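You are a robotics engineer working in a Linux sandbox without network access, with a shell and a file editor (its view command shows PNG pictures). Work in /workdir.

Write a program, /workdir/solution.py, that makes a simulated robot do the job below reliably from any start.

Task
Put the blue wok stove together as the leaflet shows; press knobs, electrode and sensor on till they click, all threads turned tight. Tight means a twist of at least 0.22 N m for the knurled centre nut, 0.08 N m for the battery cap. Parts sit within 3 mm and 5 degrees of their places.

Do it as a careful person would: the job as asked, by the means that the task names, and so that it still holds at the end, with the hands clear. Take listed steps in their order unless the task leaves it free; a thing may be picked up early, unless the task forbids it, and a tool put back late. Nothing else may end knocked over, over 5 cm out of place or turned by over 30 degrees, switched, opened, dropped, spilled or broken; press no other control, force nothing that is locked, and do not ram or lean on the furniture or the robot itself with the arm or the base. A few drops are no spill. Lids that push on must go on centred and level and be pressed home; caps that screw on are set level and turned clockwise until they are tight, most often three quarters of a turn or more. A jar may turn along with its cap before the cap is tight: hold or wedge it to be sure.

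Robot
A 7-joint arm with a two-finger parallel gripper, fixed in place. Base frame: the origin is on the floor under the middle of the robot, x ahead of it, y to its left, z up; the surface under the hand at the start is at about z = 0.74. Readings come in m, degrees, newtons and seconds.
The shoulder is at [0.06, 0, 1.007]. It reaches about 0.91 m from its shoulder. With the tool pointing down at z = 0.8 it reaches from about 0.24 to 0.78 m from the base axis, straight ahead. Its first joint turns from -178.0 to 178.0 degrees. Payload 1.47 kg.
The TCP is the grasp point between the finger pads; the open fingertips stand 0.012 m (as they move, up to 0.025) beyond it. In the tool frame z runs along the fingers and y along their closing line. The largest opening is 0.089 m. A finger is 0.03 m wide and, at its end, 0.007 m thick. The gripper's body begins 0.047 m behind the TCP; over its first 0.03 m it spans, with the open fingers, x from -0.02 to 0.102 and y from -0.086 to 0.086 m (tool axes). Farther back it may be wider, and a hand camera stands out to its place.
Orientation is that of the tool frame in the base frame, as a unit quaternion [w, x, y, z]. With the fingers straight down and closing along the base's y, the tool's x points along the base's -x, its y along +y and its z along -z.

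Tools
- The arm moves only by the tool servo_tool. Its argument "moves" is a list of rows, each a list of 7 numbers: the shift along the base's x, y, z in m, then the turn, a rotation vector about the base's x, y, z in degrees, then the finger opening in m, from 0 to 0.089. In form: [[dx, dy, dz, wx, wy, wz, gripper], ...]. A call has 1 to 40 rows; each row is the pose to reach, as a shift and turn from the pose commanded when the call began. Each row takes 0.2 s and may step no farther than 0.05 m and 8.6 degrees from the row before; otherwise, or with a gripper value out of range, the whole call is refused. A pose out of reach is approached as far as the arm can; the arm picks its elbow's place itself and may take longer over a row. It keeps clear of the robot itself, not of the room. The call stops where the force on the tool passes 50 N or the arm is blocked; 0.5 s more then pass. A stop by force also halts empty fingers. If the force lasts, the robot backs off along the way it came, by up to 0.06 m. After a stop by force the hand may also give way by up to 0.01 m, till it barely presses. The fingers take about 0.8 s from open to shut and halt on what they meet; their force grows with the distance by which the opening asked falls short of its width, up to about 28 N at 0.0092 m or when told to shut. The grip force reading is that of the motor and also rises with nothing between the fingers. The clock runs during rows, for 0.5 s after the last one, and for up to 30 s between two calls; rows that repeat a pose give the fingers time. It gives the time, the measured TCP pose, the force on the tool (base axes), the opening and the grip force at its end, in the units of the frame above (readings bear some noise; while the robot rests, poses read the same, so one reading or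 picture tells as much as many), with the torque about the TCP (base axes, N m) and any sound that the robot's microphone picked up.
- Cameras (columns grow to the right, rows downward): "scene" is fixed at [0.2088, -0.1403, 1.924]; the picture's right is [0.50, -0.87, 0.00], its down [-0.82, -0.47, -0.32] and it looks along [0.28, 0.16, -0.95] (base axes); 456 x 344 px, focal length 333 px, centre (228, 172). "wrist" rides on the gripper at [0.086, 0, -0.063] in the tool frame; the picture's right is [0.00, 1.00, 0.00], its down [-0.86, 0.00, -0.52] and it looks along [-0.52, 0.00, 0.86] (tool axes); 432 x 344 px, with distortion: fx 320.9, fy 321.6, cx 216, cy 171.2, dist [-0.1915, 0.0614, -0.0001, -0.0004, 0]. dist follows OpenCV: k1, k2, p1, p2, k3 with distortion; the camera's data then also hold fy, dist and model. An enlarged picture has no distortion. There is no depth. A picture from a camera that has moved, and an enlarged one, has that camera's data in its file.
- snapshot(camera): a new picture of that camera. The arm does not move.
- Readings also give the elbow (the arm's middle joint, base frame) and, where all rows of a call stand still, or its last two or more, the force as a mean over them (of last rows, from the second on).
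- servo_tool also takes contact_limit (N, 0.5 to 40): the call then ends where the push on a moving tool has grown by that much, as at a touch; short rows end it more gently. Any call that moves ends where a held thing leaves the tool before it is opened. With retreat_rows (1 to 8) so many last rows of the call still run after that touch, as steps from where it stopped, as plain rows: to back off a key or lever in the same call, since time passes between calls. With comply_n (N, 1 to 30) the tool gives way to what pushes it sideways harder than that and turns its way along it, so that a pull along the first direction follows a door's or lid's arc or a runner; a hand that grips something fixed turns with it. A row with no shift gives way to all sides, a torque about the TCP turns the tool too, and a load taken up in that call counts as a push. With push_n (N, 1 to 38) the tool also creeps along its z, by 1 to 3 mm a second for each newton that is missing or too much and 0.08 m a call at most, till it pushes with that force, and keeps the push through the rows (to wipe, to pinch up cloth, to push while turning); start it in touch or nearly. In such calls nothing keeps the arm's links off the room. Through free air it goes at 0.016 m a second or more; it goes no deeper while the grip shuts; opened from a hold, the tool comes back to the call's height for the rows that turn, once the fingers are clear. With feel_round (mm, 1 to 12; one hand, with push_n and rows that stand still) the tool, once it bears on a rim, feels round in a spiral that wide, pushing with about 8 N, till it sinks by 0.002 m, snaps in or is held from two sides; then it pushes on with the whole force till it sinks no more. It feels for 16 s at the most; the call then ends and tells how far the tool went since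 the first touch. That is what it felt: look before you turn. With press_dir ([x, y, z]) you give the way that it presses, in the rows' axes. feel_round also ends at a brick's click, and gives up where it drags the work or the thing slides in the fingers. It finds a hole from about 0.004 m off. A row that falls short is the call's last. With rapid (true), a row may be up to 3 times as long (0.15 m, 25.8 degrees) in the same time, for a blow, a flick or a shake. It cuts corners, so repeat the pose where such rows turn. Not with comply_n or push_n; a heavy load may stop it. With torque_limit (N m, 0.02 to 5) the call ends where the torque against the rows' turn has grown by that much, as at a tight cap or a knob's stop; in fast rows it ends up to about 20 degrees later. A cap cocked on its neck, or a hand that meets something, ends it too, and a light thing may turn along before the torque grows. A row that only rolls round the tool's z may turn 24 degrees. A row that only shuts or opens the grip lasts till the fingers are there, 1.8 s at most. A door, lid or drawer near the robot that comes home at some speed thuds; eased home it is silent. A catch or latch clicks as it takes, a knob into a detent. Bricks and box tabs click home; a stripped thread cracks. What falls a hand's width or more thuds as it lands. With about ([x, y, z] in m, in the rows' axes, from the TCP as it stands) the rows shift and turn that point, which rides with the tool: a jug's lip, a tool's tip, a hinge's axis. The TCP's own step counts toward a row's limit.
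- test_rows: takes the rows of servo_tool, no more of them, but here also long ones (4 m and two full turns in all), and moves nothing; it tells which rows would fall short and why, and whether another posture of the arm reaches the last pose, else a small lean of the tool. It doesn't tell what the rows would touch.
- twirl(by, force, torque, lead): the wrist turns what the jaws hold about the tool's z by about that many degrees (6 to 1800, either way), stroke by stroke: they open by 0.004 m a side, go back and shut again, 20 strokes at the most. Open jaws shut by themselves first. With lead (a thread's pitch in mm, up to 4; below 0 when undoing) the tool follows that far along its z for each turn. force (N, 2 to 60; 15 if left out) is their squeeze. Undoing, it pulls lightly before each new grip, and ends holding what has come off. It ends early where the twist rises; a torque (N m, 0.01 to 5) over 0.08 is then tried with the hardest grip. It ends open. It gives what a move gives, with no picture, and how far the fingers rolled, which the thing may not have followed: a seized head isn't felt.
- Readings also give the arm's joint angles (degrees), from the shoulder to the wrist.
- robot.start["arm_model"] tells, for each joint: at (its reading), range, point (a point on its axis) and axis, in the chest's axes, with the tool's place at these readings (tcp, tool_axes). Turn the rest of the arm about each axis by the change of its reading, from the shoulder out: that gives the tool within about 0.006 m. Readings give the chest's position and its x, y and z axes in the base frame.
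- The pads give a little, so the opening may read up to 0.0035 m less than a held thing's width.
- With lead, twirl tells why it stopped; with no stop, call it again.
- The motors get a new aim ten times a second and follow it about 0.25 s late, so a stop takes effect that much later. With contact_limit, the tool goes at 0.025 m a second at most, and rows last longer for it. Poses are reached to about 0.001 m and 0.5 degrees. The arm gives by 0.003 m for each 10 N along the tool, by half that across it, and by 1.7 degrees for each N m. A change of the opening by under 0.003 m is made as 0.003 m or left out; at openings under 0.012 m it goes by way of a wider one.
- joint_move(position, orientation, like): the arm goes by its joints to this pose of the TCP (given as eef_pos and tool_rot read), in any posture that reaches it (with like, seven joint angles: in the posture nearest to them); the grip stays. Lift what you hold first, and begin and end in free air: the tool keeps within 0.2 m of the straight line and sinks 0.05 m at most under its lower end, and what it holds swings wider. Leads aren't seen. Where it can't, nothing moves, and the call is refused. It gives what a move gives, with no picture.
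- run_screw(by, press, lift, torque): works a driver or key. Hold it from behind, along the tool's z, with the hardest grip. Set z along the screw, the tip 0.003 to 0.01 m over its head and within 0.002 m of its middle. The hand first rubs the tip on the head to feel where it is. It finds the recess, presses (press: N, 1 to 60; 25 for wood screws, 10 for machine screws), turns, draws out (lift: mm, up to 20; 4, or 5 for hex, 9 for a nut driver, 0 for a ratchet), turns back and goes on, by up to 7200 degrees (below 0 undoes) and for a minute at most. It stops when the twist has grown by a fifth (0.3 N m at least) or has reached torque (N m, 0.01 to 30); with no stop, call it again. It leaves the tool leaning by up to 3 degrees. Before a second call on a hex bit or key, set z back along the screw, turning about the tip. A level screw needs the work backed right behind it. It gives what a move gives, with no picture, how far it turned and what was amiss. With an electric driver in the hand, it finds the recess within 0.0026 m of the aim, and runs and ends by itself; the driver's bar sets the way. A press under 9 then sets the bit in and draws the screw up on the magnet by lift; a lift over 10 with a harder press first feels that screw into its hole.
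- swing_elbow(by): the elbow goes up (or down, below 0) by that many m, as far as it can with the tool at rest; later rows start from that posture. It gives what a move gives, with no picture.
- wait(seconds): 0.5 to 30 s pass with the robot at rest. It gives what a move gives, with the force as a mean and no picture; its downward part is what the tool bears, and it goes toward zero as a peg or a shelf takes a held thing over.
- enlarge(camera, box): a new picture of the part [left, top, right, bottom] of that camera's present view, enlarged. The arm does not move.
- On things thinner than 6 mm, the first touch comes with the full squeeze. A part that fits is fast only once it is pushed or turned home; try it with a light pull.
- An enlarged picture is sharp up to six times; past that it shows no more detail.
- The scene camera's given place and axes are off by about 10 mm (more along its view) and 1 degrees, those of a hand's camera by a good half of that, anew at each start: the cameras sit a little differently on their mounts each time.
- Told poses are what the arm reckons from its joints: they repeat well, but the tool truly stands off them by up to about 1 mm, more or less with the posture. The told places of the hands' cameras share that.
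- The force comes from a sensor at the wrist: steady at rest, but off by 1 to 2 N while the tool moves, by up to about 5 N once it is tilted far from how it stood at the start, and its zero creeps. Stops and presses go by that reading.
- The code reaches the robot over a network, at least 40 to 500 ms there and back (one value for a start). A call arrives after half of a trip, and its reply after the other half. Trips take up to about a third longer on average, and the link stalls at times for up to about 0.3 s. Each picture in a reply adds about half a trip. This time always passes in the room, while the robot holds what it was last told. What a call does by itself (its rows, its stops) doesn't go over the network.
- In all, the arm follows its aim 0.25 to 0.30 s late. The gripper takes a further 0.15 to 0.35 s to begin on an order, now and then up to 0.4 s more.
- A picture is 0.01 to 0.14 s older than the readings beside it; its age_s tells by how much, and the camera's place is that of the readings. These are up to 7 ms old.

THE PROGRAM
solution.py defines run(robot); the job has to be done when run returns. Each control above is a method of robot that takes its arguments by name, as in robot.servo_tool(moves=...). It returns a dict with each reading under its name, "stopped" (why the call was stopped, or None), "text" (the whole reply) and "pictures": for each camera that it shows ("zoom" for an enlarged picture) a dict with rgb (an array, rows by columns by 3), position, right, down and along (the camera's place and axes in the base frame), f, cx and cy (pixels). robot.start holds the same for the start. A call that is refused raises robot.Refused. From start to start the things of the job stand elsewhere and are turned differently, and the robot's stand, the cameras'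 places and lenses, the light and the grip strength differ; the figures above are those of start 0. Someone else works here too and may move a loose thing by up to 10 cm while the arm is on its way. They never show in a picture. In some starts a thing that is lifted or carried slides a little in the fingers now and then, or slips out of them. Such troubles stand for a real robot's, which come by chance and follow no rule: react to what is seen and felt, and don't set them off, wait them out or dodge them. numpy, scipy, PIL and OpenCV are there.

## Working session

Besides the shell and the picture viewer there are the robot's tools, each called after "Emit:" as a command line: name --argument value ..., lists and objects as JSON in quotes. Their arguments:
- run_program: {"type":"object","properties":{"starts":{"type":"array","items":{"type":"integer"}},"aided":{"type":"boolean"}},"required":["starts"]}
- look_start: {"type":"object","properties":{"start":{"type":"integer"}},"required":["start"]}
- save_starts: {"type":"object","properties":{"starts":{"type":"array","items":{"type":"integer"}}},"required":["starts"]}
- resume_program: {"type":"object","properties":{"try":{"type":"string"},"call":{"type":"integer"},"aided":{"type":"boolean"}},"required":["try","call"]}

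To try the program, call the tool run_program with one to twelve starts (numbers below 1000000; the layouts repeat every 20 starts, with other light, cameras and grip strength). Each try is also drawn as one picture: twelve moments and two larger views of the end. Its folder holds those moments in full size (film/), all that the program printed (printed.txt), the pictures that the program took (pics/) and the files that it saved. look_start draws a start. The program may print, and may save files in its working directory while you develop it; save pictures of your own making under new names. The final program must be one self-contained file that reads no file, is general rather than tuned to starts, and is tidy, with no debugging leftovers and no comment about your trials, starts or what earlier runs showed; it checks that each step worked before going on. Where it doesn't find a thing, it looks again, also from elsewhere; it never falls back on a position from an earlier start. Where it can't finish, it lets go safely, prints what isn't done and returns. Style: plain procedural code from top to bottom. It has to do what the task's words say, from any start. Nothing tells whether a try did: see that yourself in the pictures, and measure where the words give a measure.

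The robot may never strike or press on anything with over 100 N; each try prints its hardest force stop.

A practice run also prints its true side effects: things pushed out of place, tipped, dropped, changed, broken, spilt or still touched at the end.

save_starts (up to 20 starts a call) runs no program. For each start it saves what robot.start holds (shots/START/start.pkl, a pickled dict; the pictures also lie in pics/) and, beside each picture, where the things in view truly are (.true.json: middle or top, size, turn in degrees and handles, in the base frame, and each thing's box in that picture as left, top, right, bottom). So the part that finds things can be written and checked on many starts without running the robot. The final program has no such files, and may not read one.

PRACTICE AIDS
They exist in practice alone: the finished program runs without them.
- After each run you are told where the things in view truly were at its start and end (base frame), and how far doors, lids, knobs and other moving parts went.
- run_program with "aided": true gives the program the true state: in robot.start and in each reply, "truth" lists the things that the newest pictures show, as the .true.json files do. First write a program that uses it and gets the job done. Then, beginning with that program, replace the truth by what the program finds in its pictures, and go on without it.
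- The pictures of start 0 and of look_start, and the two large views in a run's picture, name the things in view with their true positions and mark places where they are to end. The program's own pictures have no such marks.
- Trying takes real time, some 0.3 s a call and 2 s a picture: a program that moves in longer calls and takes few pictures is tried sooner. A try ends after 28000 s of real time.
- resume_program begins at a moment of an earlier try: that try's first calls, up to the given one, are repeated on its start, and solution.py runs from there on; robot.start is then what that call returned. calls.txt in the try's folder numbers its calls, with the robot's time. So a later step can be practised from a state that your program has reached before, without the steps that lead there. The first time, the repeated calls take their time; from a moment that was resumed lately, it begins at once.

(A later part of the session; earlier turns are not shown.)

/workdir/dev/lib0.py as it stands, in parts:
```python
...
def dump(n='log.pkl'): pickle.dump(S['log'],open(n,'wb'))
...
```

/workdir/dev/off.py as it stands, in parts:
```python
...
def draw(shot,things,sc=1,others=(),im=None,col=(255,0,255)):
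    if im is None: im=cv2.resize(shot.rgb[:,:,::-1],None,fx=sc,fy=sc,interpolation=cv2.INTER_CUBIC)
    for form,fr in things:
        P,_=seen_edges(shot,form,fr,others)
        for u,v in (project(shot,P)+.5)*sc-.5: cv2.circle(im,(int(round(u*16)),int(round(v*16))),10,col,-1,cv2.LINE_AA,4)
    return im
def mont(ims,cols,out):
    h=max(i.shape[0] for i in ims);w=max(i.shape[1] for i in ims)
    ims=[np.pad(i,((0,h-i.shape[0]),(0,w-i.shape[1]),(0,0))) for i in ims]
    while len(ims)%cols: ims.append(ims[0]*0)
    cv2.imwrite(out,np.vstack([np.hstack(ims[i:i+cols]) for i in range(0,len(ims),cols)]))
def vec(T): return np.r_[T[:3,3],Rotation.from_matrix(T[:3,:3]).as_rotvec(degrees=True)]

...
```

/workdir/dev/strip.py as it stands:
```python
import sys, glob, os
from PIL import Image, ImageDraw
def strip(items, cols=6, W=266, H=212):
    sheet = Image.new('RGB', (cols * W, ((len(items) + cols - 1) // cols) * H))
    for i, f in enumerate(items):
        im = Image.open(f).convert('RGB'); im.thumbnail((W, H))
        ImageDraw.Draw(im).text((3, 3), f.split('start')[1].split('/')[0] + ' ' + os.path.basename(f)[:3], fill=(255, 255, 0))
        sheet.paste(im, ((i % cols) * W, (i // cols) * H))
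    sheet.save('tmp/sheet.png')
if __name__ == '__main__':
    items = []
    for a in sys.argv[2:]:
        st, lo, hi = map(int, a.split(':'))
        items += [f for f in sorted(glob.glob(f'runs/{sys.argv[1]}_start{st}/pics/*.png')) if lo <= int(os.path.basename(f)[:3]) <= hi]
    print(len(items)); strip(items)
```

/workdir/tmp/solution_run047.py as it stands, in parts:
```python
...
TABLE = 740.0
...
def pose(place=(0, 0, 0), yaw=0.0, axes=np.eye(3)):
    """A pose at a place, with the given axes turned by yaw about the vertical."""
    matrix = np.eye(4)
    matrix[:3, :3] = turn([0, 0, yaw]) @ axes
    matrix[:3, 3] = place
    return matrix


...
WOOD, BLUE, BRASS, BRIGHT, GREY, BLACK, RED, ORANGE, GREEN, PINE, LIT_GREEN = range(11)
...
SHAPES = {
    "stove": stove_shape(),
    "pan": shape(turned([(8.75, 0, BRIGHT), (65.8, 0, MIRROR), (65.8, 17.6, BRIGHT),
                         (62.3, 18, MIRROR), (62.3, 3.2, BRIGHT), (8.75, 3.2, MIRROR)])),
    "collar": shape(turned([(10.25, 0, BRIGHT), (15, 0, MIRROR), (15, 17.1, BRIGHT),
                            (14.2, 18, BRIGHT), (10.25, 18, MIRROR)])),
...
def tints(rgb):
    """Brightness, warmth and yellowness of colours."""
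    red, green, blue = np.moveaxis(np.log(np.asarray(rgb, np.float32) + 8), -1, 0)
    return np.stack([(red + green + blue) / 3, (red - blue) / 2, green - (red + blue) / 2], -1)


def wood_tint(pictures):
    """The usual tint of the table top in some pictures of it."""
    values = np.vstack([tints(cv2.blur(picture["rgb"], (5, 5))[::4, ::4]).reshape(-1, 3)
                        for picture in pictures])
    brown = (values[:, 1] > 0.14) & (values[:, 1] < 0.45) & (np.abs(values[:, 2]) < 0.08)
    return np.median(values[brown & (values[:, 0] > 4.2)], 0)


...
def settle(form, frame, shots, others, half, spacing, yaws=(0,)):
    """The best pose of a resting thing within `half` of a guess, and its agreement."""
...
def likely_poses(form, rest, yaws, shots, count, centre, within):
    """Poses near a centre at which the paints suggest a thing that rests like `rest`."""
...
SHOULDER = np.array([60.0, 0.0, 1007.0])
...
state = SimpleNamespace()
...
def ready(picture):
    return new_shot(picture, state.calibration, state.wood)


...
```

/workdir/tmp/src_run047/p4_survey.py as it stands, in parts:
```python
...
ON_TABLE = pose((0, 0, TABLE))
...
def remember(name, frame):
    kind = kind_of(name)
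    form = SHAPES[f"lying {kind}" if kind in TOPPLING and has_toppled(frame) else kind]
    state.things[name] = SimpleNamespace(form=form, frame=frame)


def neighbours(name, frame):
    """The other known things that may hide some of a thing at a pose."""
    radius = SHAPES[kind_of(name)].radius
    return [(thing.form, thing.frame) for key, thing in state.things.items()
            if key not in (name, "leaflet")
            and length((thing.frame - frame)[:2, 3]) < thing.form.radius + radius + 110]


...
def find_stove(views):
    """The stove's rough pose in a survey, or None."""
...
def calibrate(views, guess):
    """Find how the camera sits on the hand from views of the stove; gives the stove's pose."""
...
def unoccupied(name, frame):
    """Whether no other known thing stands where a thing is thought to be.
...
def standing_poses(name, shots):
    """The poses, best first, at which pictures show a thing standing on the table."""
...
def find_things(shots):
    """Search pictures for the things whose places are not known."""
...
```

```bash
cd /workdir && sed -n 401,760p src/p5*.py
```

```text
        hand = hand_for(name, aim)
        move_exactly(raised(hand, depth + 3 + unseen_slide))
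        for _ in range(2):
            if not holding() or state.hand[2, 3] < hand[2, 3] + give + 2.5:
                break
            move(raised(hand, -4), 2, contact_limit=spec_of(name).touch)
        height = state.hand[2, 3] - hand[2, 3] - give
        trace('  lowered', np.round((inverse(seat) @ aim)[:3, 3], 1) + 0.0, vec(inverse(hand) @ state.hand)[:2], round(height, 1), state.force)  #DBG
        seated = height < 2.5
        if is_flat(name) and holding() and (attempt or not seated):
            seated = height < depth - 2 and settle_in_slot(name, seat)
        if not still_held(name):
            return False
        if seated:
            return True
        move(raised(state.hand, hand[2, 3] + depth + 4 + unseen_slide - state.hand[2, 3]), 5)
    return False


def set_down(name, seat, hand):
    """Put a held part on the table or back in its stand, and let go of it."""
    in_stand = seat[2, 3] > TABLE + 4 and not has_toppled(seat)
    if not (grip_unchanged() and carry(name, hand, 22 if in_stand else 6)):
        if holding():
            ease_down(name, hand)
        return
    if not is_flat(name):
        measure_slide(name, look())
    if not (in_stand and lower(name, seat, 22)) and holding():
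        hand = hand_for(name, seat)
        move_exactly(raised(hand, max(10, state.hand[2, 3] - hand[2, 3] - 18)))
        move(raised(hand, -4), 2, contact_limit=spec_of(name).touch)
    if name in state.things and still_held(name):
        let_go(name)
        remember(name, seat)


def ease_down(name, hand):
    """Lower a part that hangs askew in the fingers until it touches, and let go of it there."""
    trace('  EASE DOWN', state.opening)  #DBG
    hanging = 2 * state.things[name].form.radius
    if length((state.hand - hand)[:2, 3]) > 10:
        state.in_hand, state.shut_on = pose((0, 0, hanging)) @ state.in_hand, state.opening
        travel(raised(hand, hanging + 20), name)
    move(raised(state.hand, hand[2, 3] - state.hand[2, 3]), 5, contact_limit=10)
    state.things[name].frame = hand @ state.in_hand
    let_go(name, play=25)
    lose_sight_of(name)


def transfer(name, seat, pick, put):
    """Take a part with the hand at one pose, and set it down at a seat with the hand at another."""
    if grasp(name, pick):
        if not comes_free(35, 15):
            let_go(name)
        elif still_held(name):
            set_down(name, seat, put)


def bring_nearer(name):
    """Move a part to where the hand can take it squarely."""
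    spot = free_spots(name)[0]
    hands = plan(name, spot, cants=(0, 3, -3, 5, -5))
    if hands:
        transfer(name, spot, *hands)


def hand_on_table(name, frame, side, lean):
    """The hand's pose on a toppled part, with the fingertips' lowest point just over the table.

    That point keeps far enough from the part's foot for the fingers not to reach much past it.
    """
    spec, hand = spec_of(name), pose(axes=hand_axes(heading(frame[:3, 2]) + side, lean))
    x, y, _ = apply(frame, [0, 0, max(np.mean(spec.band), 18.5)])
    lowest = apply(hand, [-16 * np.sign(lean), 0, fingertips(spec.width)])
    return pose([x, y, TABLE + 1.5] - lowest) @ hand


def stand_up(name, uprights):
    """Stand a toppled part at one of some poses, gripped from over its top on the robot's side.

    A part that does not lie right for this is first laid down so that it does.
    """
    thing, cloud = state.things[name], cloud_without(name)
    frame, top = thing.frame, heading(thing.frame[:3, 2])

    def cost(*hands):
        return sum(awkwardness(hand, pick_opening(spec_of(name)), 45, cloud) for hand in hands)

    def laid(spot, angle=0):
        here = pose((*apply(frame, thing.form.middle)[:2], 0), top)
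        return pose((*spot[:2, 3], 0), bearing(spot[:3, 3]) + 180 + angle) @ inverse(here) @ frame

    def best_way(picks, seats):
        ways = [(seat, pick, seat @ inverse(frame) @ pick) for pick in picks for seat in seats]
        way = min(ways, key=lambda way: cost(*way[1:]))
        return way if np.isfinite(cost(*way[1:])) else None

    way = None
    if abs(wrap(top - bearing(frame[:3, 3]))) > 150:
        way = best_way([hand_on_table(name, frame, 0, lean) for lean in (45, 51, 57)], uprights)
    if way is None:
        spot = min(free_spots(name), key=lambda spot: cost(hand_on_table(name, laid(spot), 0, 51)))
        picks = [hand_on_table(name, frame, side, lean)
                 for side, lean in ((0, 15), (0, 30), (0, -30), (180, -15), (180, 30))]
        way = best_way(picks, [laid(spot)]) or best_way(picks, [laid(spot, 22), laid(spot, -22)])
    trace('  STAND UP', way and (round(tilt(way[0])), way[0][:2, 3], round(180 - tilt(way[1])), round(cost(*way[1:]), 1)), round(wrap(heading(frame[:3, 2]) - bearing(frame[:3, 3]))))  #DBG
    if way:
        transfer(name, *way)


def recover_round_part(name):
    """Stand a toppled probe in its socket, or another round part on the table."""
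    if name in SOCKETS:
        place = raised(seat_of(name), spec_of(name).give)
    else:
        place = raised(free_spots(name)[0], 3.5)
    stand_up(name, [place @ pose(yaw=yaw) for yaw in range(0, 360, 10)])
    if name in state.things and name not in SOCKETS and not has_toppled(state.things[name].frame):
        lose_sight_of(name)


def recover_support(name):
    """Stand a fallen support in the rack, or as deep in its own slot as the shield allows."""
    state.things[FALLEN] = state.things.pop(name)
    in_rack = [state.things["rack"].frame @ place @ pose(yaw=yaw)
               for place in open_rack_places() for yaw in (0, 180)]
    stand_up(FALLEN, in_rack + [raised(seat_of(name), 14)])
    if FALLEN in state.things:
        frame = state.things.pop(FALLEN).frame
        remember(name, seat_of(name) if frame[2, 3] > seat_of(name)[2, 3] else frame)


# ---------------------------------------------------------------------------------------------
# Fitting and fastening
# ---------------------------------------------------------------------------------------------

def put_on_stove(name, hand):
    """Set a held part on its place; it is still held afterwards, unless it has slipped out."""
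    spec = spec_of(name)
    depth = spec.entry - spec.seat
    if not carry(name, hand, depth):
        state.stove_in_doubt = grip_unchanged()
        return False
    view = look()
    stove = stove_from_here(view)
    if stove is None:
        return False
    if not is_flat(name):
        measure_slide(name, view)
    if name in TIGHT and off_centre(name):
        return False
    return lower(name, stove @ PLACES[name], depth, spec.give)


def straighten(name):
    """Set a held support that leans in its slot upright, without taking it out."""
    hand = hand_for(name, seat_of(name))
    move(raised(hand, 6), 2, contact_limit=15)
    move(raised(hand, -4), 2, contact_limit=spec_of(name).touch)
    trace('  STRAIGHTENED', vec(inverse(hand) @ state.hand), state.force)  #DBG
    return still_held(name)


def push_till_click(forces):
    """Push straight down, harder each time, until the part clicks home."""
    begin = state.hand
    for attempt, force in enumerate(forces):
        if not state.clicked:
            if attempt:
                move(raised(begin, 2), 5)
            move(raised(begin, -32), 0.9 if attempt else 1.5, contact_limit=force)
            trace('  pushed', force, round(state.hand[2, 3] - TABLE, 1), state.force)  #DBG
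    return state.clicked


def upright_hands(place, opening):
    """The poses all round of a hand that points straight down with its fingertips at a place."""
    return [raised(pose(place, yaw, DOWN), fingertips(opening)) for yaw in range(0, 360, 5)]


def press_knob(name):
    """Press a knob home with the tips of the shut fingers."""
    thing = state.things[name]
    cloud = cloud_near(thing.frame, name)
    hand = min(upright_hands(apply(thing.frame, [0, 0, thing.form.height]), 0),
               key=lambda hand: awkwardness(raised(hand, -3), 0, 30, cloud))
    set_opening(0)
    return travel(raised(hand, 8)) and push_till_click((36, 40))


def start_thread(name):
    """Turn a held nut or cap under a light push, until a pull shows that its thread has taken."""
    begin = state.hand
    for _ in range(3):
        move(state.hand @ pose(yaw=STROKE), push_n=4, torque_limit=TIGHT[name])
        trace('  started', round(state.hand[2, 3] - begin[2, 3], 1), round(wrap(hand_yaw(begin) - hand_yaw(state.hand))), state.force, state.reply['stopped'])  #DBG
        if not comes_free(7, 9):
            return True
        move_exactly(raised(begin, 2))
    return False


def screw_tight(name):
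    """Turn a held nut or cap clockwise, stroke by stroke, until it twice resists the full twist."""
    spec, begin = spec_of(name), state.hand
    if not start_thread(name):
        return False
    begin = raised(begin, state.hand[2, 3] - begin[2, 3])
    left = max(0, apply(state.hand, state.in_hand[:3, 3])[2] - seat_of(name)[2, 3])
    turned_by, stops = 0.0, 0
    for _ in range(round(360 * spec.give / PITCH / STROKE) + 8):
        set_opening(spec.width + spec.play)
        move_exactly(raised(begin, -min(PITCH * turned_by / 360, left)))
        reply = note(state.robot.twirl(by=STROKE, force=20, torque=TIGHT[name], lead=PITCH))
        turned_by += wrap(hand_yaw(begin) - hand_yaw(state.hand))
        stops = stops + 1 if "torque" in (reply["stopped"] or "") else 0
        if stops == 2:
            break
    set_opening(spec.width + spec.play)
    trace('  screwed', round(turned_by + STROKE), stops, round(left, 1))  #DBG
    return stops == 2


def sits_right(name):
    """Look at a part that has been let go, and tell whether it is at its place."""
    thing = state.things[name]
    if is_flat(name):
        go_beside(name, seat_of(name))
    stove = stove_from_here(look())
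    seat = seat_of(name) if stove is None else stove @ PLACES[name]
    if not (inspect(name, seat) or inspect_from_behind(name, seat)):
        lose_sight_of(name)
        return False
    gap = apply(thing.frame, thing.form.middle) - apply(seat, thing.form.middle)
    upright = tilt(thing.frame) < (2 if is_flat(name) else 3.5)
    return length(gap[:2]) < 2.7 and abs(gap[2]) < 3 and upright


def fasten(name):
    """Let go of a part that has been put on, after making it fast in its own way."""
    state.clicked = False
    if name in TIGHT:
        fast = screw_tight(name)
    else:
        fast = name not in SOCKETS or push_till_click((25, 35))
    if not fast and holding():
        return False
    let_go(name)
    if kind_of(name) == "knob":
        fast = press_knob(name)
        move(raised(state.hand, 25), 10)
        set_opening(60)
    if fast and (name in SOCKETS or kind_of(name) == "knob"):
        state.things[name].frame = seat_of(name)
        return True
    return sits_right(name) and fast


def has_landed_on_seat(name):
    """Whether a part that went missing over its seat has come down on it."""
    seat = seat_of(name)
    if state.last_seen is not None and length(state.last_seen[:2] - seat[:2, 3]) < 30:
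        remember(name, seat)
        if not inspect_from_behind(name, seat):
            del state.things[name]
    if name not in state.things: raise Stop(name)  #DBG
    return name in state.things


def fit_part(name):
    """One attempt at taking a part, putting it on the stove and fastening it there."""
    if state.stove_in_doubt and not find_stove_again():
        return False
    if not (locate(name) or has_landed_on_seat(name)):
        return False
    if has_toppled(state.things[name].frame):
        recover = recover_support if is_flat(name) else recover_round_part
        recover(name)
        return False
    hands = plan(name, seat_of(name), square=name in TIGHT)
    if hands is None:
        bring_nearer(name)
        return False
    if not grasp(name, hands[0]):
        return False
    from_seat = length((state.taken_from - seat_of(name))[:2, 3])
    if is_flat(name) and from_seat < 12:
        placed = straighten(name)
    elif comes_free(35, 15):
        placed = still_held(name) and put_on_stove(name, hands[1])
    else:
        placed = from_seat < 4
    if placed and fasten(name):
        return True
    if holding() and grip_unchanged() and not comes_free(35, 15):
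        let_go(name)
    elif name in state.things and state.asked == 0 and still_held(name):
        set_down(name, state.taken_from, hands[0])
    return False


def assemble():
    """Fit the parts in the leaflet's order, as far as that succeeds."""
    for name in PLACES:
        trace('==', name, state.reply['clock'])  #DBG
        if not any(fit_part(name) for _ in range(ATTEMPTS)):
            return
        state.fitted.append(name)


def take_last_look():
    """Look down on the stove, and strike off the parts that should show there but do not."""
    middle = apply(state.things["stove"].frame, [-50, 0, 50])
    state.asked = WIDE_OPEN
    if travel(within_reach(viewpoint(middle, 420, bearing(middle) + 180, 31.2))):
        shots = [ready(picture) for picture in quarter_pictures()]
        for name in [name for name in state.fitted if name not in COVERED]:
            form, seat = state.things[name].form, seat_of(name)
            _, score = settle(form, seat, shots, neighbours(name, seat), 2, 1)
            trace('  last', name, round(score, 2), vec(inverse(seat) @ _)[:2], truth_gap(name, seat))  #DBG
            if score < 0.1:
                state.fitted.remove(name)


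def withdraw():
    """Put down whatever is still held, and take the hand clear."""
    if holding():
        move(raised(state.hand, TABLE + 25 - state.hand[2, 3]), 5, contact_limit=8)
        set_opening(state.opening + 8)
    rise_clear()


def start_up(robot):
    state.robot, state.things, state.fitted = robot, {}, []
    state.offset, state.calibration, state.asked = np.zeros(3), np.eye(4), WIDE_OPEN
    state.last_seen = None
    state.stove_in_doubt = state.clicked = state.slipped = False
    wrist = robot.start["pictures"]["wrist"]
    state.picture_size, state.focal = np.array(wrist["rgb"].shape[1::-1], float), wrist["f"]
    note(robot.start)


def run(robot):
    start_up(robot)
    try:
        if look_over_table():
            assemble()
    except robot.Refused as refusal:
        print("The robot refused a call:", refusal)
    withdraw()
    if state.fitted:
        take_last_look()
    undone = [name for name in PLACES if name not in state.fitted]
    print("Not done: " + ", ".join(undone) if undone else "The stove is put together.")
    finale()  #DBG
```

```bash
cd /workdir && python3 - <<'E'
import re
for st in (191,192):
    L=[l.split() for l in open(f'runs/047_start{st}/calls.txt') if l[0].isdigit()]
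    m={'enlarge':'e','joint_move':'J','servo_tool':'s','twirl':'T','snapshot':'S'}
    s=''.join(m.get(l[3],'?') for l in L)
    print(st, len(s)); 
    for i in range(0,min(len(s),700),100): print(i+1, s[i:i+100])
E
ls runs/047_start191/pics | sed -n 1,130p | tr '\n' ' '
```

```text
191 552
1 sSJeeeeJeeeeJeeeeJeeeeJeeeeJeeeeJeeeeJeeeesesssssesssseesssssseesesssssesssseesssssseesessssessssJee
101 eeJeeeeJeeeeJeeeeJeeeeJeeeeJeeeeJeeeeJeeeeJeeeeJeeeeJeeeeJeeeeJeeeeJeeeeJeeeeJeeeeJeeeeJeeeeJeeeeJee
201 eeJeeeeJeeeeJeeeeJeeeeJeeeeJeeeeJeeeeJeeeeJeeeeJeeeeJeeeeJeeeeJeeeeJeeeeJeeeeJeeeeJeeeeJeeeeJeeeeJee
301 eeJeeeeJeeeeJeeeeJeeeeJeeeeJeeeeJeeeeJeeeeJeeeeJeeeeJeeeeJeeeeJeeeeJeeeeJeeeeJeeeeJeeeeJeeeeJeeeeJee
401 eeJeeeeJeeeeJeeeeJeeeeJeeeeJeeeeJeeeeJeeeeJeeeeJeeeeJeeeeJeeeeJeeeeJeeeeJeeeeJeeeeJeeeeJeeeeJeeeeJee
501 eeJeeeeJeeeeJeeeeJeeeeJeeeeJeeeeJeeeeJeeeeJeeeeseeee
192 1572
1 sSJeeeeJeeeeJeeeeJeeeeJeeeeJeeeeJeeeeJeeeesesssssesssseesssssseesesssssesssseesssssseesesssssessssee
101 sssssseesesssssesssseesssssssssssTssssTssssTssssTssssTssssTssssTssssTssssTssssTssssTssssTssssTssssTs
201 sssTssseesesssssesssseesssssseesesssssesssseesssssseesesssssesssseesssssseesesssssesssseessssssssess
301 sssesssseessssssssesssssesssseesssssseesesesssssssssessssssseesesesssssssssessssssseesesessssssssJee
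401 eeeeeeeeeeJeeeeeeeeeeeeJeeeeeeeeeeeeJeeeeeeeeeeeeJeeeeeeeeeeeeJeeeeeeeeeeeeJeeeeeeeeeeeeJeeeeeeeeeee
501 eJeeeeeeeeeeeeJeeeeeeeeeeeeJeeeeeeeeeeeeJeeeeeeeeeeeeJeeeeeeeeeeeeJeeeeeeeeeeeeJeeeeeeeeeeeeJeeeeeee
601 eeeeeJeeeeeeeeeeeeJeeeeeeeeeeeeJeeeeeeeeeeeeJeeeeeeeeeeeeJeeeeeeeeeeeeJeeeeeeeeeeeeJeeeeeeeeeeeeJeee
000_scene.json 000_scene.png 000_wrist.json 000_wrist.png 002_scene.json 002_scene.png 004_zoom.json 004_zoom.png 005_zoom.json 005_zoom.png 006_zoom.json 006_zoom.png 007_zoom.json 007_zoom.png 010_zoom.json 010_zoom.png 011_zoom.json 011_zoom.png 012_zoom.json 012_zoom.png 013_zoom.json 013_zoom.png 015_zoom.json 015_zoom.png 016_zoom.json 016_zoom.png 017_zoom.json 017_zoom.png 018_zoom.json 018_zoom.png 021_zoom.json 021_zoom.png 022_zoom.json 022_zoom.png 023_zoom.json 023_zoom.png 024_zoom.json 024_zoom.png 027_zoom.json 027_zoom.png 028_zoom.json 028_zoom.png 029_zoom.json 029_zoom.png 030_zoom.json 030_zoom.png 032_zoom.json 032_zoom.png 033_zoom.json 033_zoom.png 034_zoom.json 034_zoom.png 035_zoom.json 035_zoom.png 038_zoom.json 038_zoom.png 039_zoom.json 039_zoom.png 040_zoom.json 040_zoom.png 041_zoom.json 041_zoom.png 043_zoom.json 043_zoom.png 044_zoom.json 044_zoom.png 045_zoom.json 045_zoom.png 046_zoom.json 046_zoom.png 049_zoom.json 049_zoom.png 056_zoom.json 056_zoom.png 062_zoom.json 062_zoom.png 063_zoom.json 063_zoom.png 072_zoom.json 072_zoom.png 073_zoom.json 073_zoom.png 076_zoom.json 076_zoom.png 083_zoom.json 083_zoom.png 089_zoom.json 089_zoom.png 090_zoom.json 090_zoom.png 099_zoom.json 099_zoom.png 100_zoom.json 100_zoom.png 103_zoom.json 103_zoom.png 108_zoom.json 108_zoom.png 116_zoom.json 116_zoom.png 117_zoom.json 117_zoom.png 118_zoom.json 118_zoom.png 119_zoom.json 119_zoom.png 121_zoom.json 121_zoom.png 122_zoom.json 122_zoom.png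 123_zoom.json 123_zoom.png 124_zoom.json 124_zoom.png 126_zoom.json 126_zoom.png 127_zoom.json 127_zoom.png 129_zoom.json 129_zoom.png 130_zoom.json 130_zoom.png 132_zoom.json 132_zoom.png 133_zoom.json 133_zoom.png 134_zoom.json 134_zoom.png 135_zoom.json 135_zoom.png 
```

```bash
cd /workdir && python3 dev/strip.py 047 191:100:135 && cp tmp/sheet.png tmp/s191.png; python3 - <<'E'
import glob,os
print([os.path.basename(f)[:3] for f in sorted(glob.glob('runs/047_start192/pics/*.png')) if os.path.basename(f)[3]=='_' and 400<=int(os.path.basename(f)[:3])<=520])
E
python3 dev/strip.py 047 192:425:480; cp tmp/sheet.png tmp/s192.png
```

```text
19
['405', '406', '408', '410', '420', '429', '430', '432', '434', '445', '446', '447', '448', '449', '450', '451', '452', '453', '454', '455', '456', '458', '459', '460', '461', '462', '463', '464', '465', '466', '467', '468', '469', '472', '473', '474', '475', '476', '477', '478', '479', '480', '481', '482', '483', '485', '486', '487', '488', '489', '490', '491', '492', '493', '494', '495', '496', '498', '499', '500', '501', '502', '503', '504', '505', '507', '508', '509', '510', '512', '513', '514', '515', '516', '517', '518', '519', '520']
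37
```

View /workdir/tmp/s191.png

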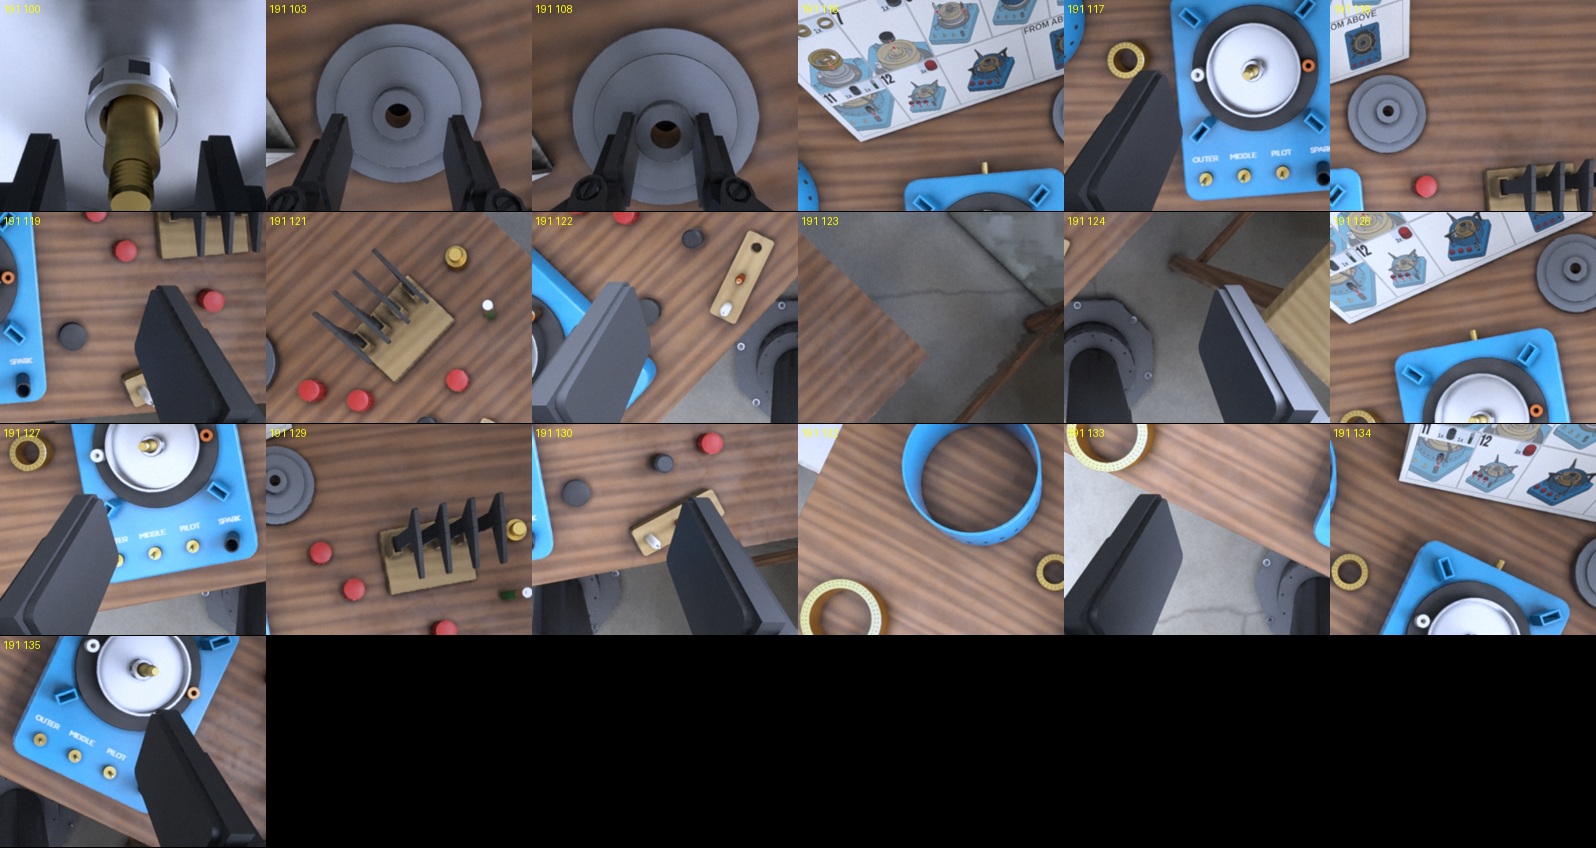

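View /workdir/tmp/s192.png

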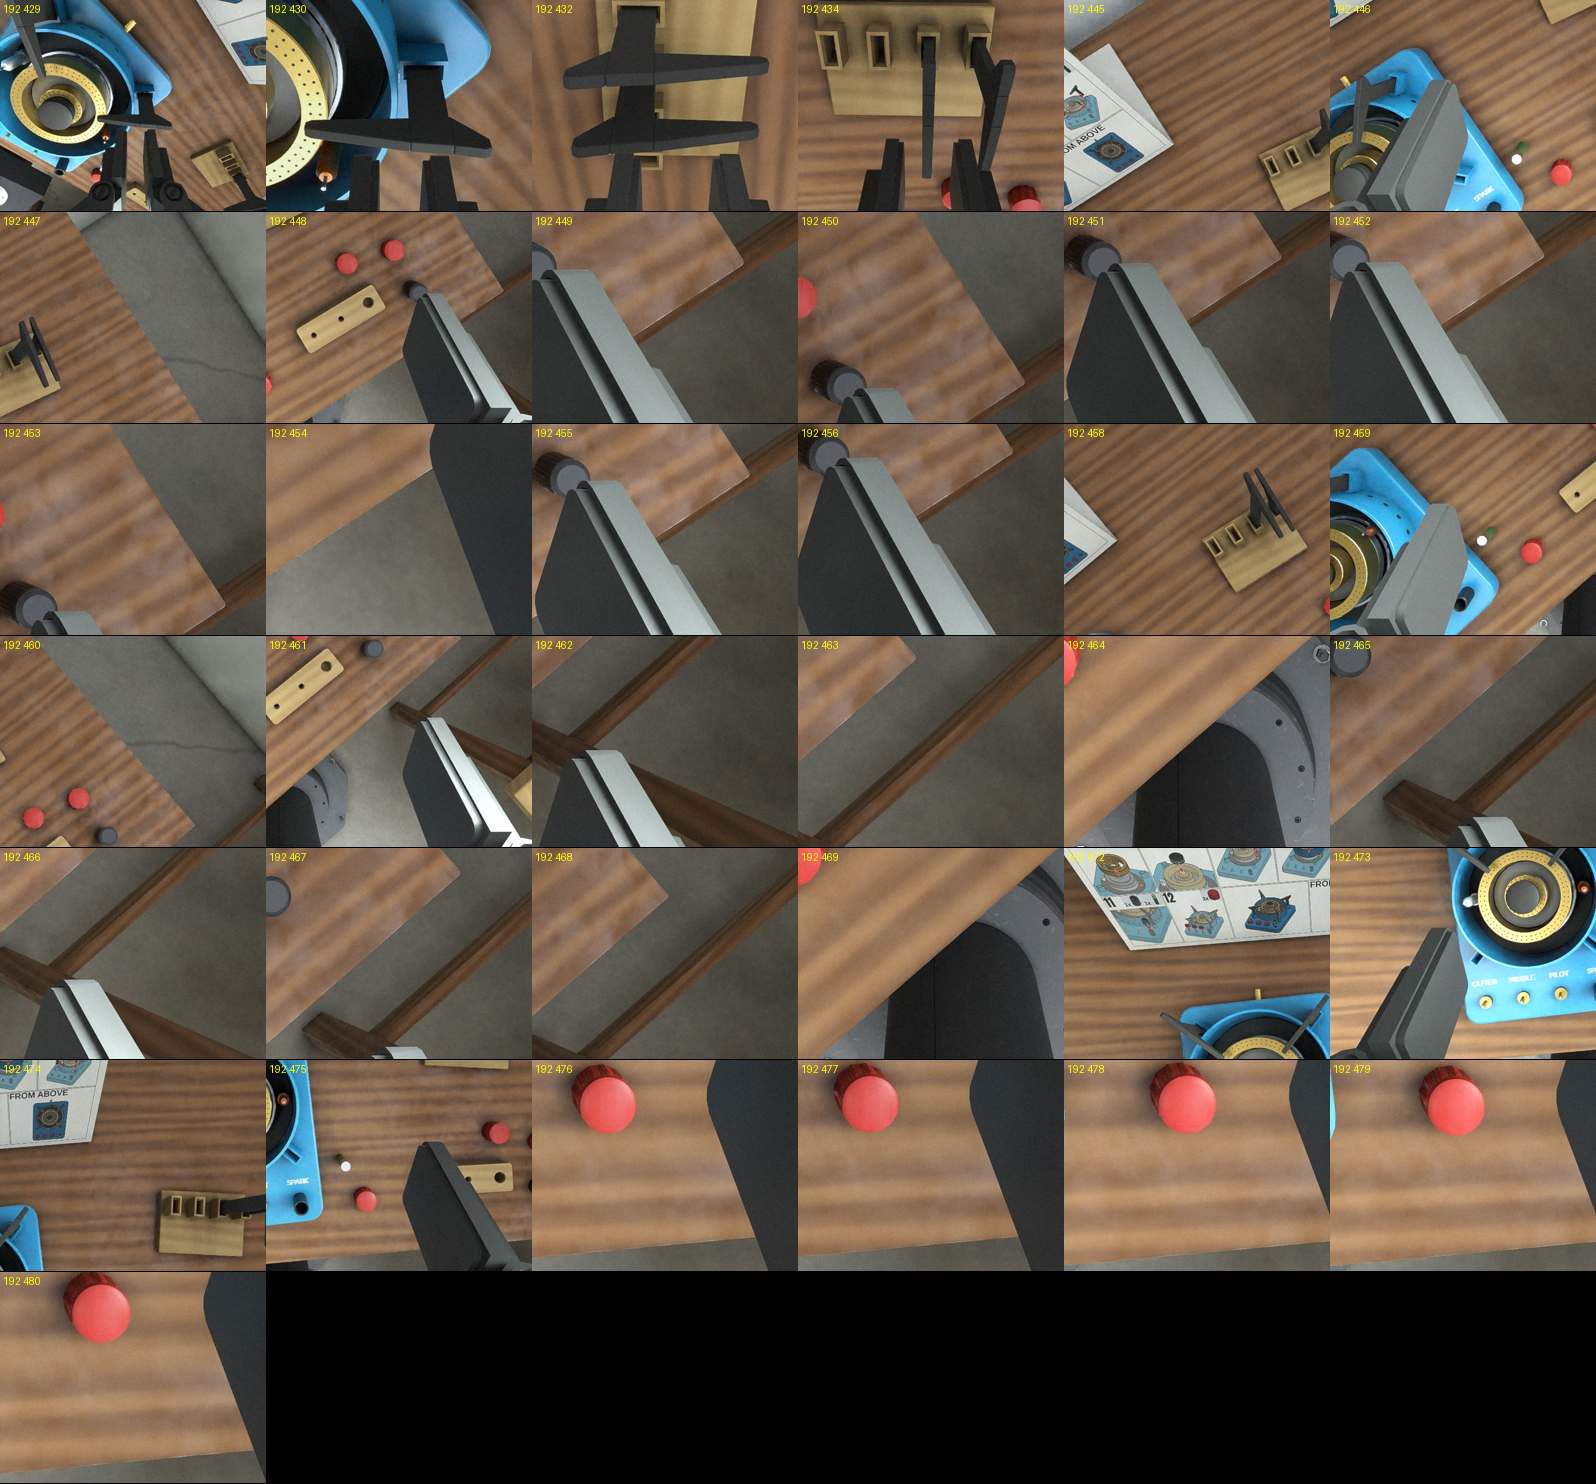

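```bash
cd /workdir && cat dev/off.py; cat dev/build.py; cat runs/047_start191/pics/118_zoom.json; nproc; free -g
```

```text
"""offline harness"""
import pickle,glob,sys,time,os
def load_src(*parts):
    src=''.join(open('/workdir/src/'+p).read() for p in parts)
    exec(compile(src,'src','exec'),globals())
load_src(*[os.path.basename(p) for p in sorted(glob.glob('/workdir/src/p[0-3]*.py'))])
np.set_printoptions(precision=2,suppress=True,linewidth=170)
if 'paint_odds' not in globals():
    def paint_odds(soft): return None
NAMES={'wok stove body':'stove','drip pan':'pan','air collar':'collar','burner body':'burner','large flame ring':'large ring','small flame ring':'small ring','burner cap':'burner cap','wind shield':'shield','igniter battery':'battery','pan support':'support','knurled centre nut':'nut','spark electrode':'electrode','flame sensor':'sensor','battery cap':'battery cap','valve knob':'knob'}
def true_pose(t):
    k=NAMES[t['name']]; c=np.array(t['centre'])*1000; z=t['foot_top_z'][0]*1000
    if k=='stove': return pose((*(c+26*towards(t['yaw']+90))[:2],z),t['yaw']+90)
    if k=='support': return pose((*(c+16.6*towards(t['yaw']))[:2],z),t['yaw'])
    return pose((*c[:2],z),0)
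def survey_log(s):
    L=pickle.load(open(glob.glob('/workdir/runs/01[01]_start%d/log.pkl'%s)[0],'rb'))
    T={}
    for l in L:
        for t in l['truth'] or []: T[(t['name'],tuple(t['centre']))]=t
    return L,[(NAMES[t['name']],true_pose(t)) for t in T.values() if t['name'] in NAMES]
def log_shot(l,cal=np.eye(4),wood=np.array([4.77,.26,0.])):
    l['pic']['opening']=l['width']*1000; s=new_shot(l['pic'],cal,wood); s.rgb=l['pic']['rgb']; return s
def draw(shot,things,sc=1,others=(),im=None,col=(255,0,255)):
    if im is None: im=cv2.resize(shot.rgb[:,:,::-1],None,fx=sc,fy=sc,interpolation=cv2.INTER_CUBIC)
    for form,fr in things:
        P,_=seen_edges(shot,form,fr,others)
        for u,v in (project(shot,P)+.5)*sc-.5: cv2.circle(im,(int(round(u*16)),int(round(v*16))),10,col,-1,cv2.LINE_AA,4)
    return im
def mont(ims,cols,out):
    h=max(i.shape[0] for i in ims);w=max(i.shape[1] for i in ims)
    ims=[np.pad(i,((0,h-i.shape[0]),(0,w-i.shape[1]),(0,0))) for i in ims]
    while len(ims)%cols: ims.append(ims[0]*0)
    cv2.imwrite(out,np.vstack([np.hstack(ims[i:i+cols]) for i in range(0,len(ims),cols)]))
def vec(T): return np.r_[T[:3,3],Rotation.from_matrix(T[:3,:3]).as_rotvec(degrees=True)]

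def load_log(d):
    d=glob.glob('/workdir/runs/'+d)[0]; L=pickle.load(open(d+'/log.pkl','rb'))
    if os.path.exists(d+'/pictures.pkl'):
        with open(d+'/pictures.pkl','rb') as f: L['pictures']=[pickle.load(f) for _ in L['pictures']]
    return L
def load_job():
    src=''.join(l for p in ('p4_survey.py','p5_job.py') for l in open('/workdir/src/'+p) if '#DBG' not in l)
    exec(compile(src,'job','exec'),globals())
def restore(p):
    state.things={}
    for k,T in p['things'].items(): remember(k,T)
    z=new_shot(p,p['cal'],p['wood']); z.rgb=p['rgb']; state.hand=z.hand; state.calibration=p['cal']; state.opening=p['opening']; return z
def truth_of(p,name,frame):
    mid=apply(frame,SHAPES[kind_of(name)].middle)
    c=[t for t in p['truth'] or [] if NAMES.get(t['name'])==kind_of(name)]
    if not c: return None,None
    t=min(c,key=lambda t: length(np.array(t['centre'])*1000-mid)); return np.array(t['centre'])*1000,t['tilt']
import sys,glob,re
src=''.join(open(p).read() for p in sorted(glob.glob('/workdir/src/p[0-9]*.py')))
if len(sys.argv)>1 and sys.argv[1]=='final':
    src=''.join(l for l in src.splitlines(True) if '#DBG' not in l)
else:
    src+=open('/workdir/src/dbg.py').read()
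    for extra in sys.argv[1:]: src+=open(extra).read()
src=re.sub(r'\n{4,}','\n\n\n',src)
compile(src,'solution.py','exec')
open('/workdir/solution.py','w').write(src); print(len(src.splitlines()),'lines')
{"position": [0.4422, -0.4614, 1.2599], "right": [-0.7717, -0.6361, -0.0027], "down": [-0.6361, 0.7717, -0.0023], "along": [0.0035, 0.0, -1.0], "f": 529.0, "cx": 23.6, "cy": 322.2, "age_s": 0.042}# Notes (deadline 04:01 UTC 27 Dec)
2
               total        used        free      shared  buff/cache   available
Mem:               3           0           3           0           0           3
Swap:              0           0           0
```

```bash
cd /workdir && cat > dev/replay.py <<'E'
"""replays saved pictures of a final-build run"""
exec(open('/workdir/dev/off.py').read())
import json
from PIL import Image
def load_job_dbg():
    src=''.join(l for p in ('p4_survey.py','p5_job.py') for l in open('/workdir/src/'+p) if '#DBG' not in l or ('trace(' in l and 'truth_gap' not in l and 'peek' not in l and 'state.reply' not in l))
    exec(compile(src,'job','exec'),globals())
def trace(*a): print(*a)
def keep(*a): pass
load_job_dbg()
def pic(d,n,opening=88.8):
    f=glob.glob(f'/workdir/runs/{d}/pics/{n:03d}_zoom.png')[0]
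    p=json.load(open(f[:-3]+'json')); p['rgb']=np.array(Image.open(f).convert('RGB')); p['opening']=opening; return p
def numbers(d): return sorted(int(os.path.basename(f).split('_')[0]) for f in glob.glob(f'/workdir/runs/{d}/pics/*_zoom.png'))
def shot_of(d,n,opening=88.8):
    p=pic(d,n,opening); s=ready(p); s.rgb=p['rgb']; return s
def begin(d):
    cache=f'/workdir/tmp/replay_{d}.pkl'
    state.things,state.fitted,state.last_seen,state.calibration={}, [], None, np.eye(4)
    if os.path.exists(cache):
        state.calibration,state.wood,T=pickle.load(open(cache,'rb'))
        for k,f in T.items(): remember(k,f)
        return
    N=numbers(d)[:32]
    state.wood=wood_tint([pic(d,n) for n in N[:16]])
    views=[[shot_of(d,n) for n in N[i:i+4]] for i in range(0,32,4)]
    remember('stove',calibrate(views,find_stove(views[:4])))
    find_things(sum(views[:4],[]))
    pickle.dump((state.calibration,state.wood,{k:t.frame for k,t in state.things.items()}),open(cache,'wb'))
E
cat > tmp/r1.py <<'E'
exec(open('/workdir/dev/replay.py').read())
d='047_start191'; begin(d)
b=state.things.pop('burner').frame; print(vec(b)); state.last_seen=np.array([450,-640,800.])
shots=[shot_of(d,n) for n in (116,117,118,119)]
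form=SHAPES['burner']
for g in likely_poses(form,ON_TABLE,[0],shots,5,SHOULDER,950):
    f,s=settle(form,g,shots,neighbours('burner',g),24,3)
    print(vec(g)[:2],unoccupied('burner',g),vec(f)[:2],s,unoccupied('burner',f))
g=pose((474,-602,TABLE)); f,s=settle(form,g,shots,neighbours('burner',g),6,1); print('true',vec(f),s,unoccupied('burner',f))
print(standing_poses('burner',shots))
z=shots[2]
print(tints(z.rgb[200:230,40:60].reshape(-1,3)).mean(0)-state.wood, state.wood)
mont([draw(z,[(form,f),(state.things['leaflet'].form,state.things['leaflet'].frame)],2),cv2.resize(cv2.cvtColor(z.paints[GREY],cv2.COLOR_GRAY2BGR),None,fx=2,fy=2)],2,'tmp/o.png')
E
python3 tmp/r1.py
```

```text
stove [ 456.98 -342.6   740.3     0.02    0.23  -45.61] 0.7280107892567734
  view [ 456.96 -342.62  740.32   -0.01    0.23  -45.61] 0.7243784942258593
  view [ 454.91 -338.    741.06    0.35    0.16  -45.59] 0.6882415074855791
  view [ 448.65 -340.98  738.66    0.19    0.34  -45.51] 0.7295531555360074
  view [ 453.82 -342.62  738.19   -0.23    0.3   -45.53] 0.7164501936894094
  view [ 455.61 -337.53  738.79   -0.2    -0.24  -45.55] 0.67334656274432
  view [ 450.53 -335.63  739.02    0.33   -0.21  -45.51] 0.7300732904163973
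calibrated [ 1.93  3.33  0.71 -0.07 -0.04 -0.59] [ 2.    2.92  0.89 -0.12 -0.05 -0.61] [ 452.4  -339.12  740.      0.      0.    -45.02] [0.71]
  found leaflet [ 592.25 -484.37  -39.87]
  found rack [(array([ 199.27, -631.06,  134.68]), 0.5)]
  found support 1 [ 268.94 -624.34  -44.98] 0.5
  found support 2 [ 243.52 -649.89  -45.05] 0.51
  found support 3 [ 218.05 -675.13  -44.89] 0.53
  found support 4 [ 192.67 -700.84  -44.99] 0.61
  found holder [(array([ 103.3 , -433.32,   62.68]), 0.76)]
  found electrode [ 126.2  -389.25   62.68] 0.44
  found sensor [ 103.24 -433.62   62.68] 0.52
  found shield [(array([ 786.76, -150.78,    0.  ]), 0.82)]
  found pan [(array([ 527.  , -113.29,    0.  ]), 0.89)]
  found burner [(array([ 398.96, -714.56,    0.  ]), 0.66)]
  found large ring [(array([653.19, 115.43,   0.  ]), 0.83)]
  found small ring [(array([ 612.96, -213.62,    0.  ]), 0.84)]
  found knob 1 [(array([ 128.54, -563.64,    0.  ]), 0.79)]
  found knob 2 [(array([ 281.33, -536.86,    0.  ]), 0.79)]
  found knob 3 [(array([ 355.58, -554.18,    0.  ]), 0.79)]
  found nut [(array([ 126.11, -755.96,    0.  ]), 0.8)]
  found collar [(array([412.82, -82.16,   0.  ]), 0.83)]
  found battery [(array([  76.27, -667.76,    0.  ]), 0.52)]
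  found burner cap [(array([ 255.55, -381.2 ,    0.  ]), 0.6)]
  found battery cap [(array([ 175.49, -495.01,    0.  ]), 0.5)]
[ 398.96 -714.56  740.      0.      0.      0.  ]
[ 474.04 -602.  ] False [ 474.36 -602.68] 0.8270072568983331 False
[ 452.04 -578.  ] False [ 474.36 -602.68] 0.8269857672446325 False
[ 452.04 -626.  ] False [ 474.41 -602.61] 0.815403970740617 False
[ 490.04 -574.  ] False [ 474.37 -602.66] 0.8267185804073218 False
[ 490.04 -630.  ] False [ 474.37 -602.71] 0.8271680110852017 False
true [ 474.37 -602.68  740.      0.      0.      0.  ] 0.8269589537759986 False
  found burner []
[]
[ 0.16 -0.27  0.01] [ 4.77  0.17 -0.05]
```

View /workdir/tmp/o.png

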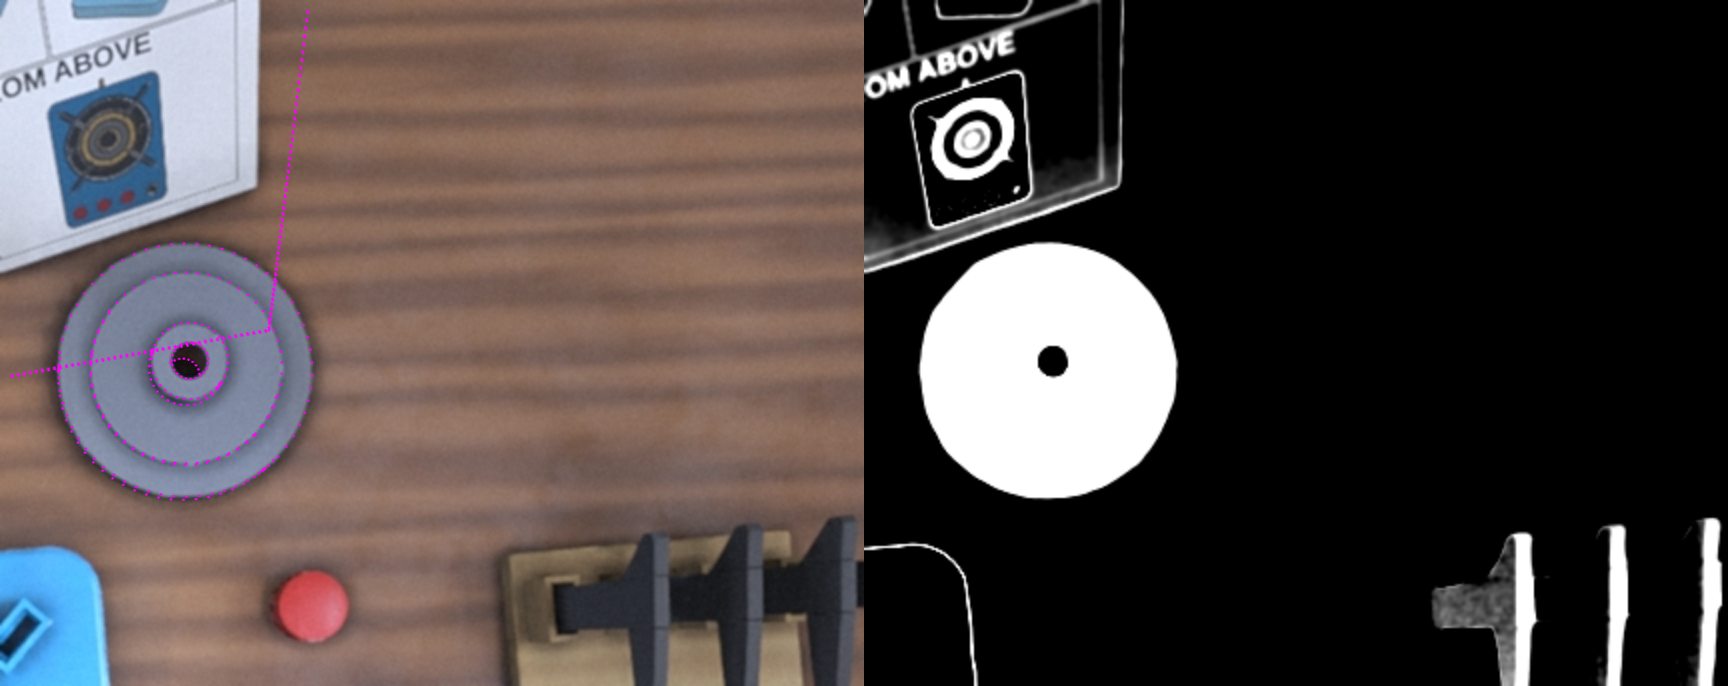

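```bash
cd /workdir && cat > tmp/r2.py <<'E'
exec(open('/workdir/dev/replay.py').read())
d='047_start191'; begin(d)
L=state.things['leaflet']
ims=[]
for n in (10,11,12,13,15,17):
    z=shot_of(d,n); ims.append(draw(z,[(L.form,L.frame)],1))
mont(ims,3,'tmp/o2.png')
E
python3 tmp/r2.py
```

```text
(no output)
```

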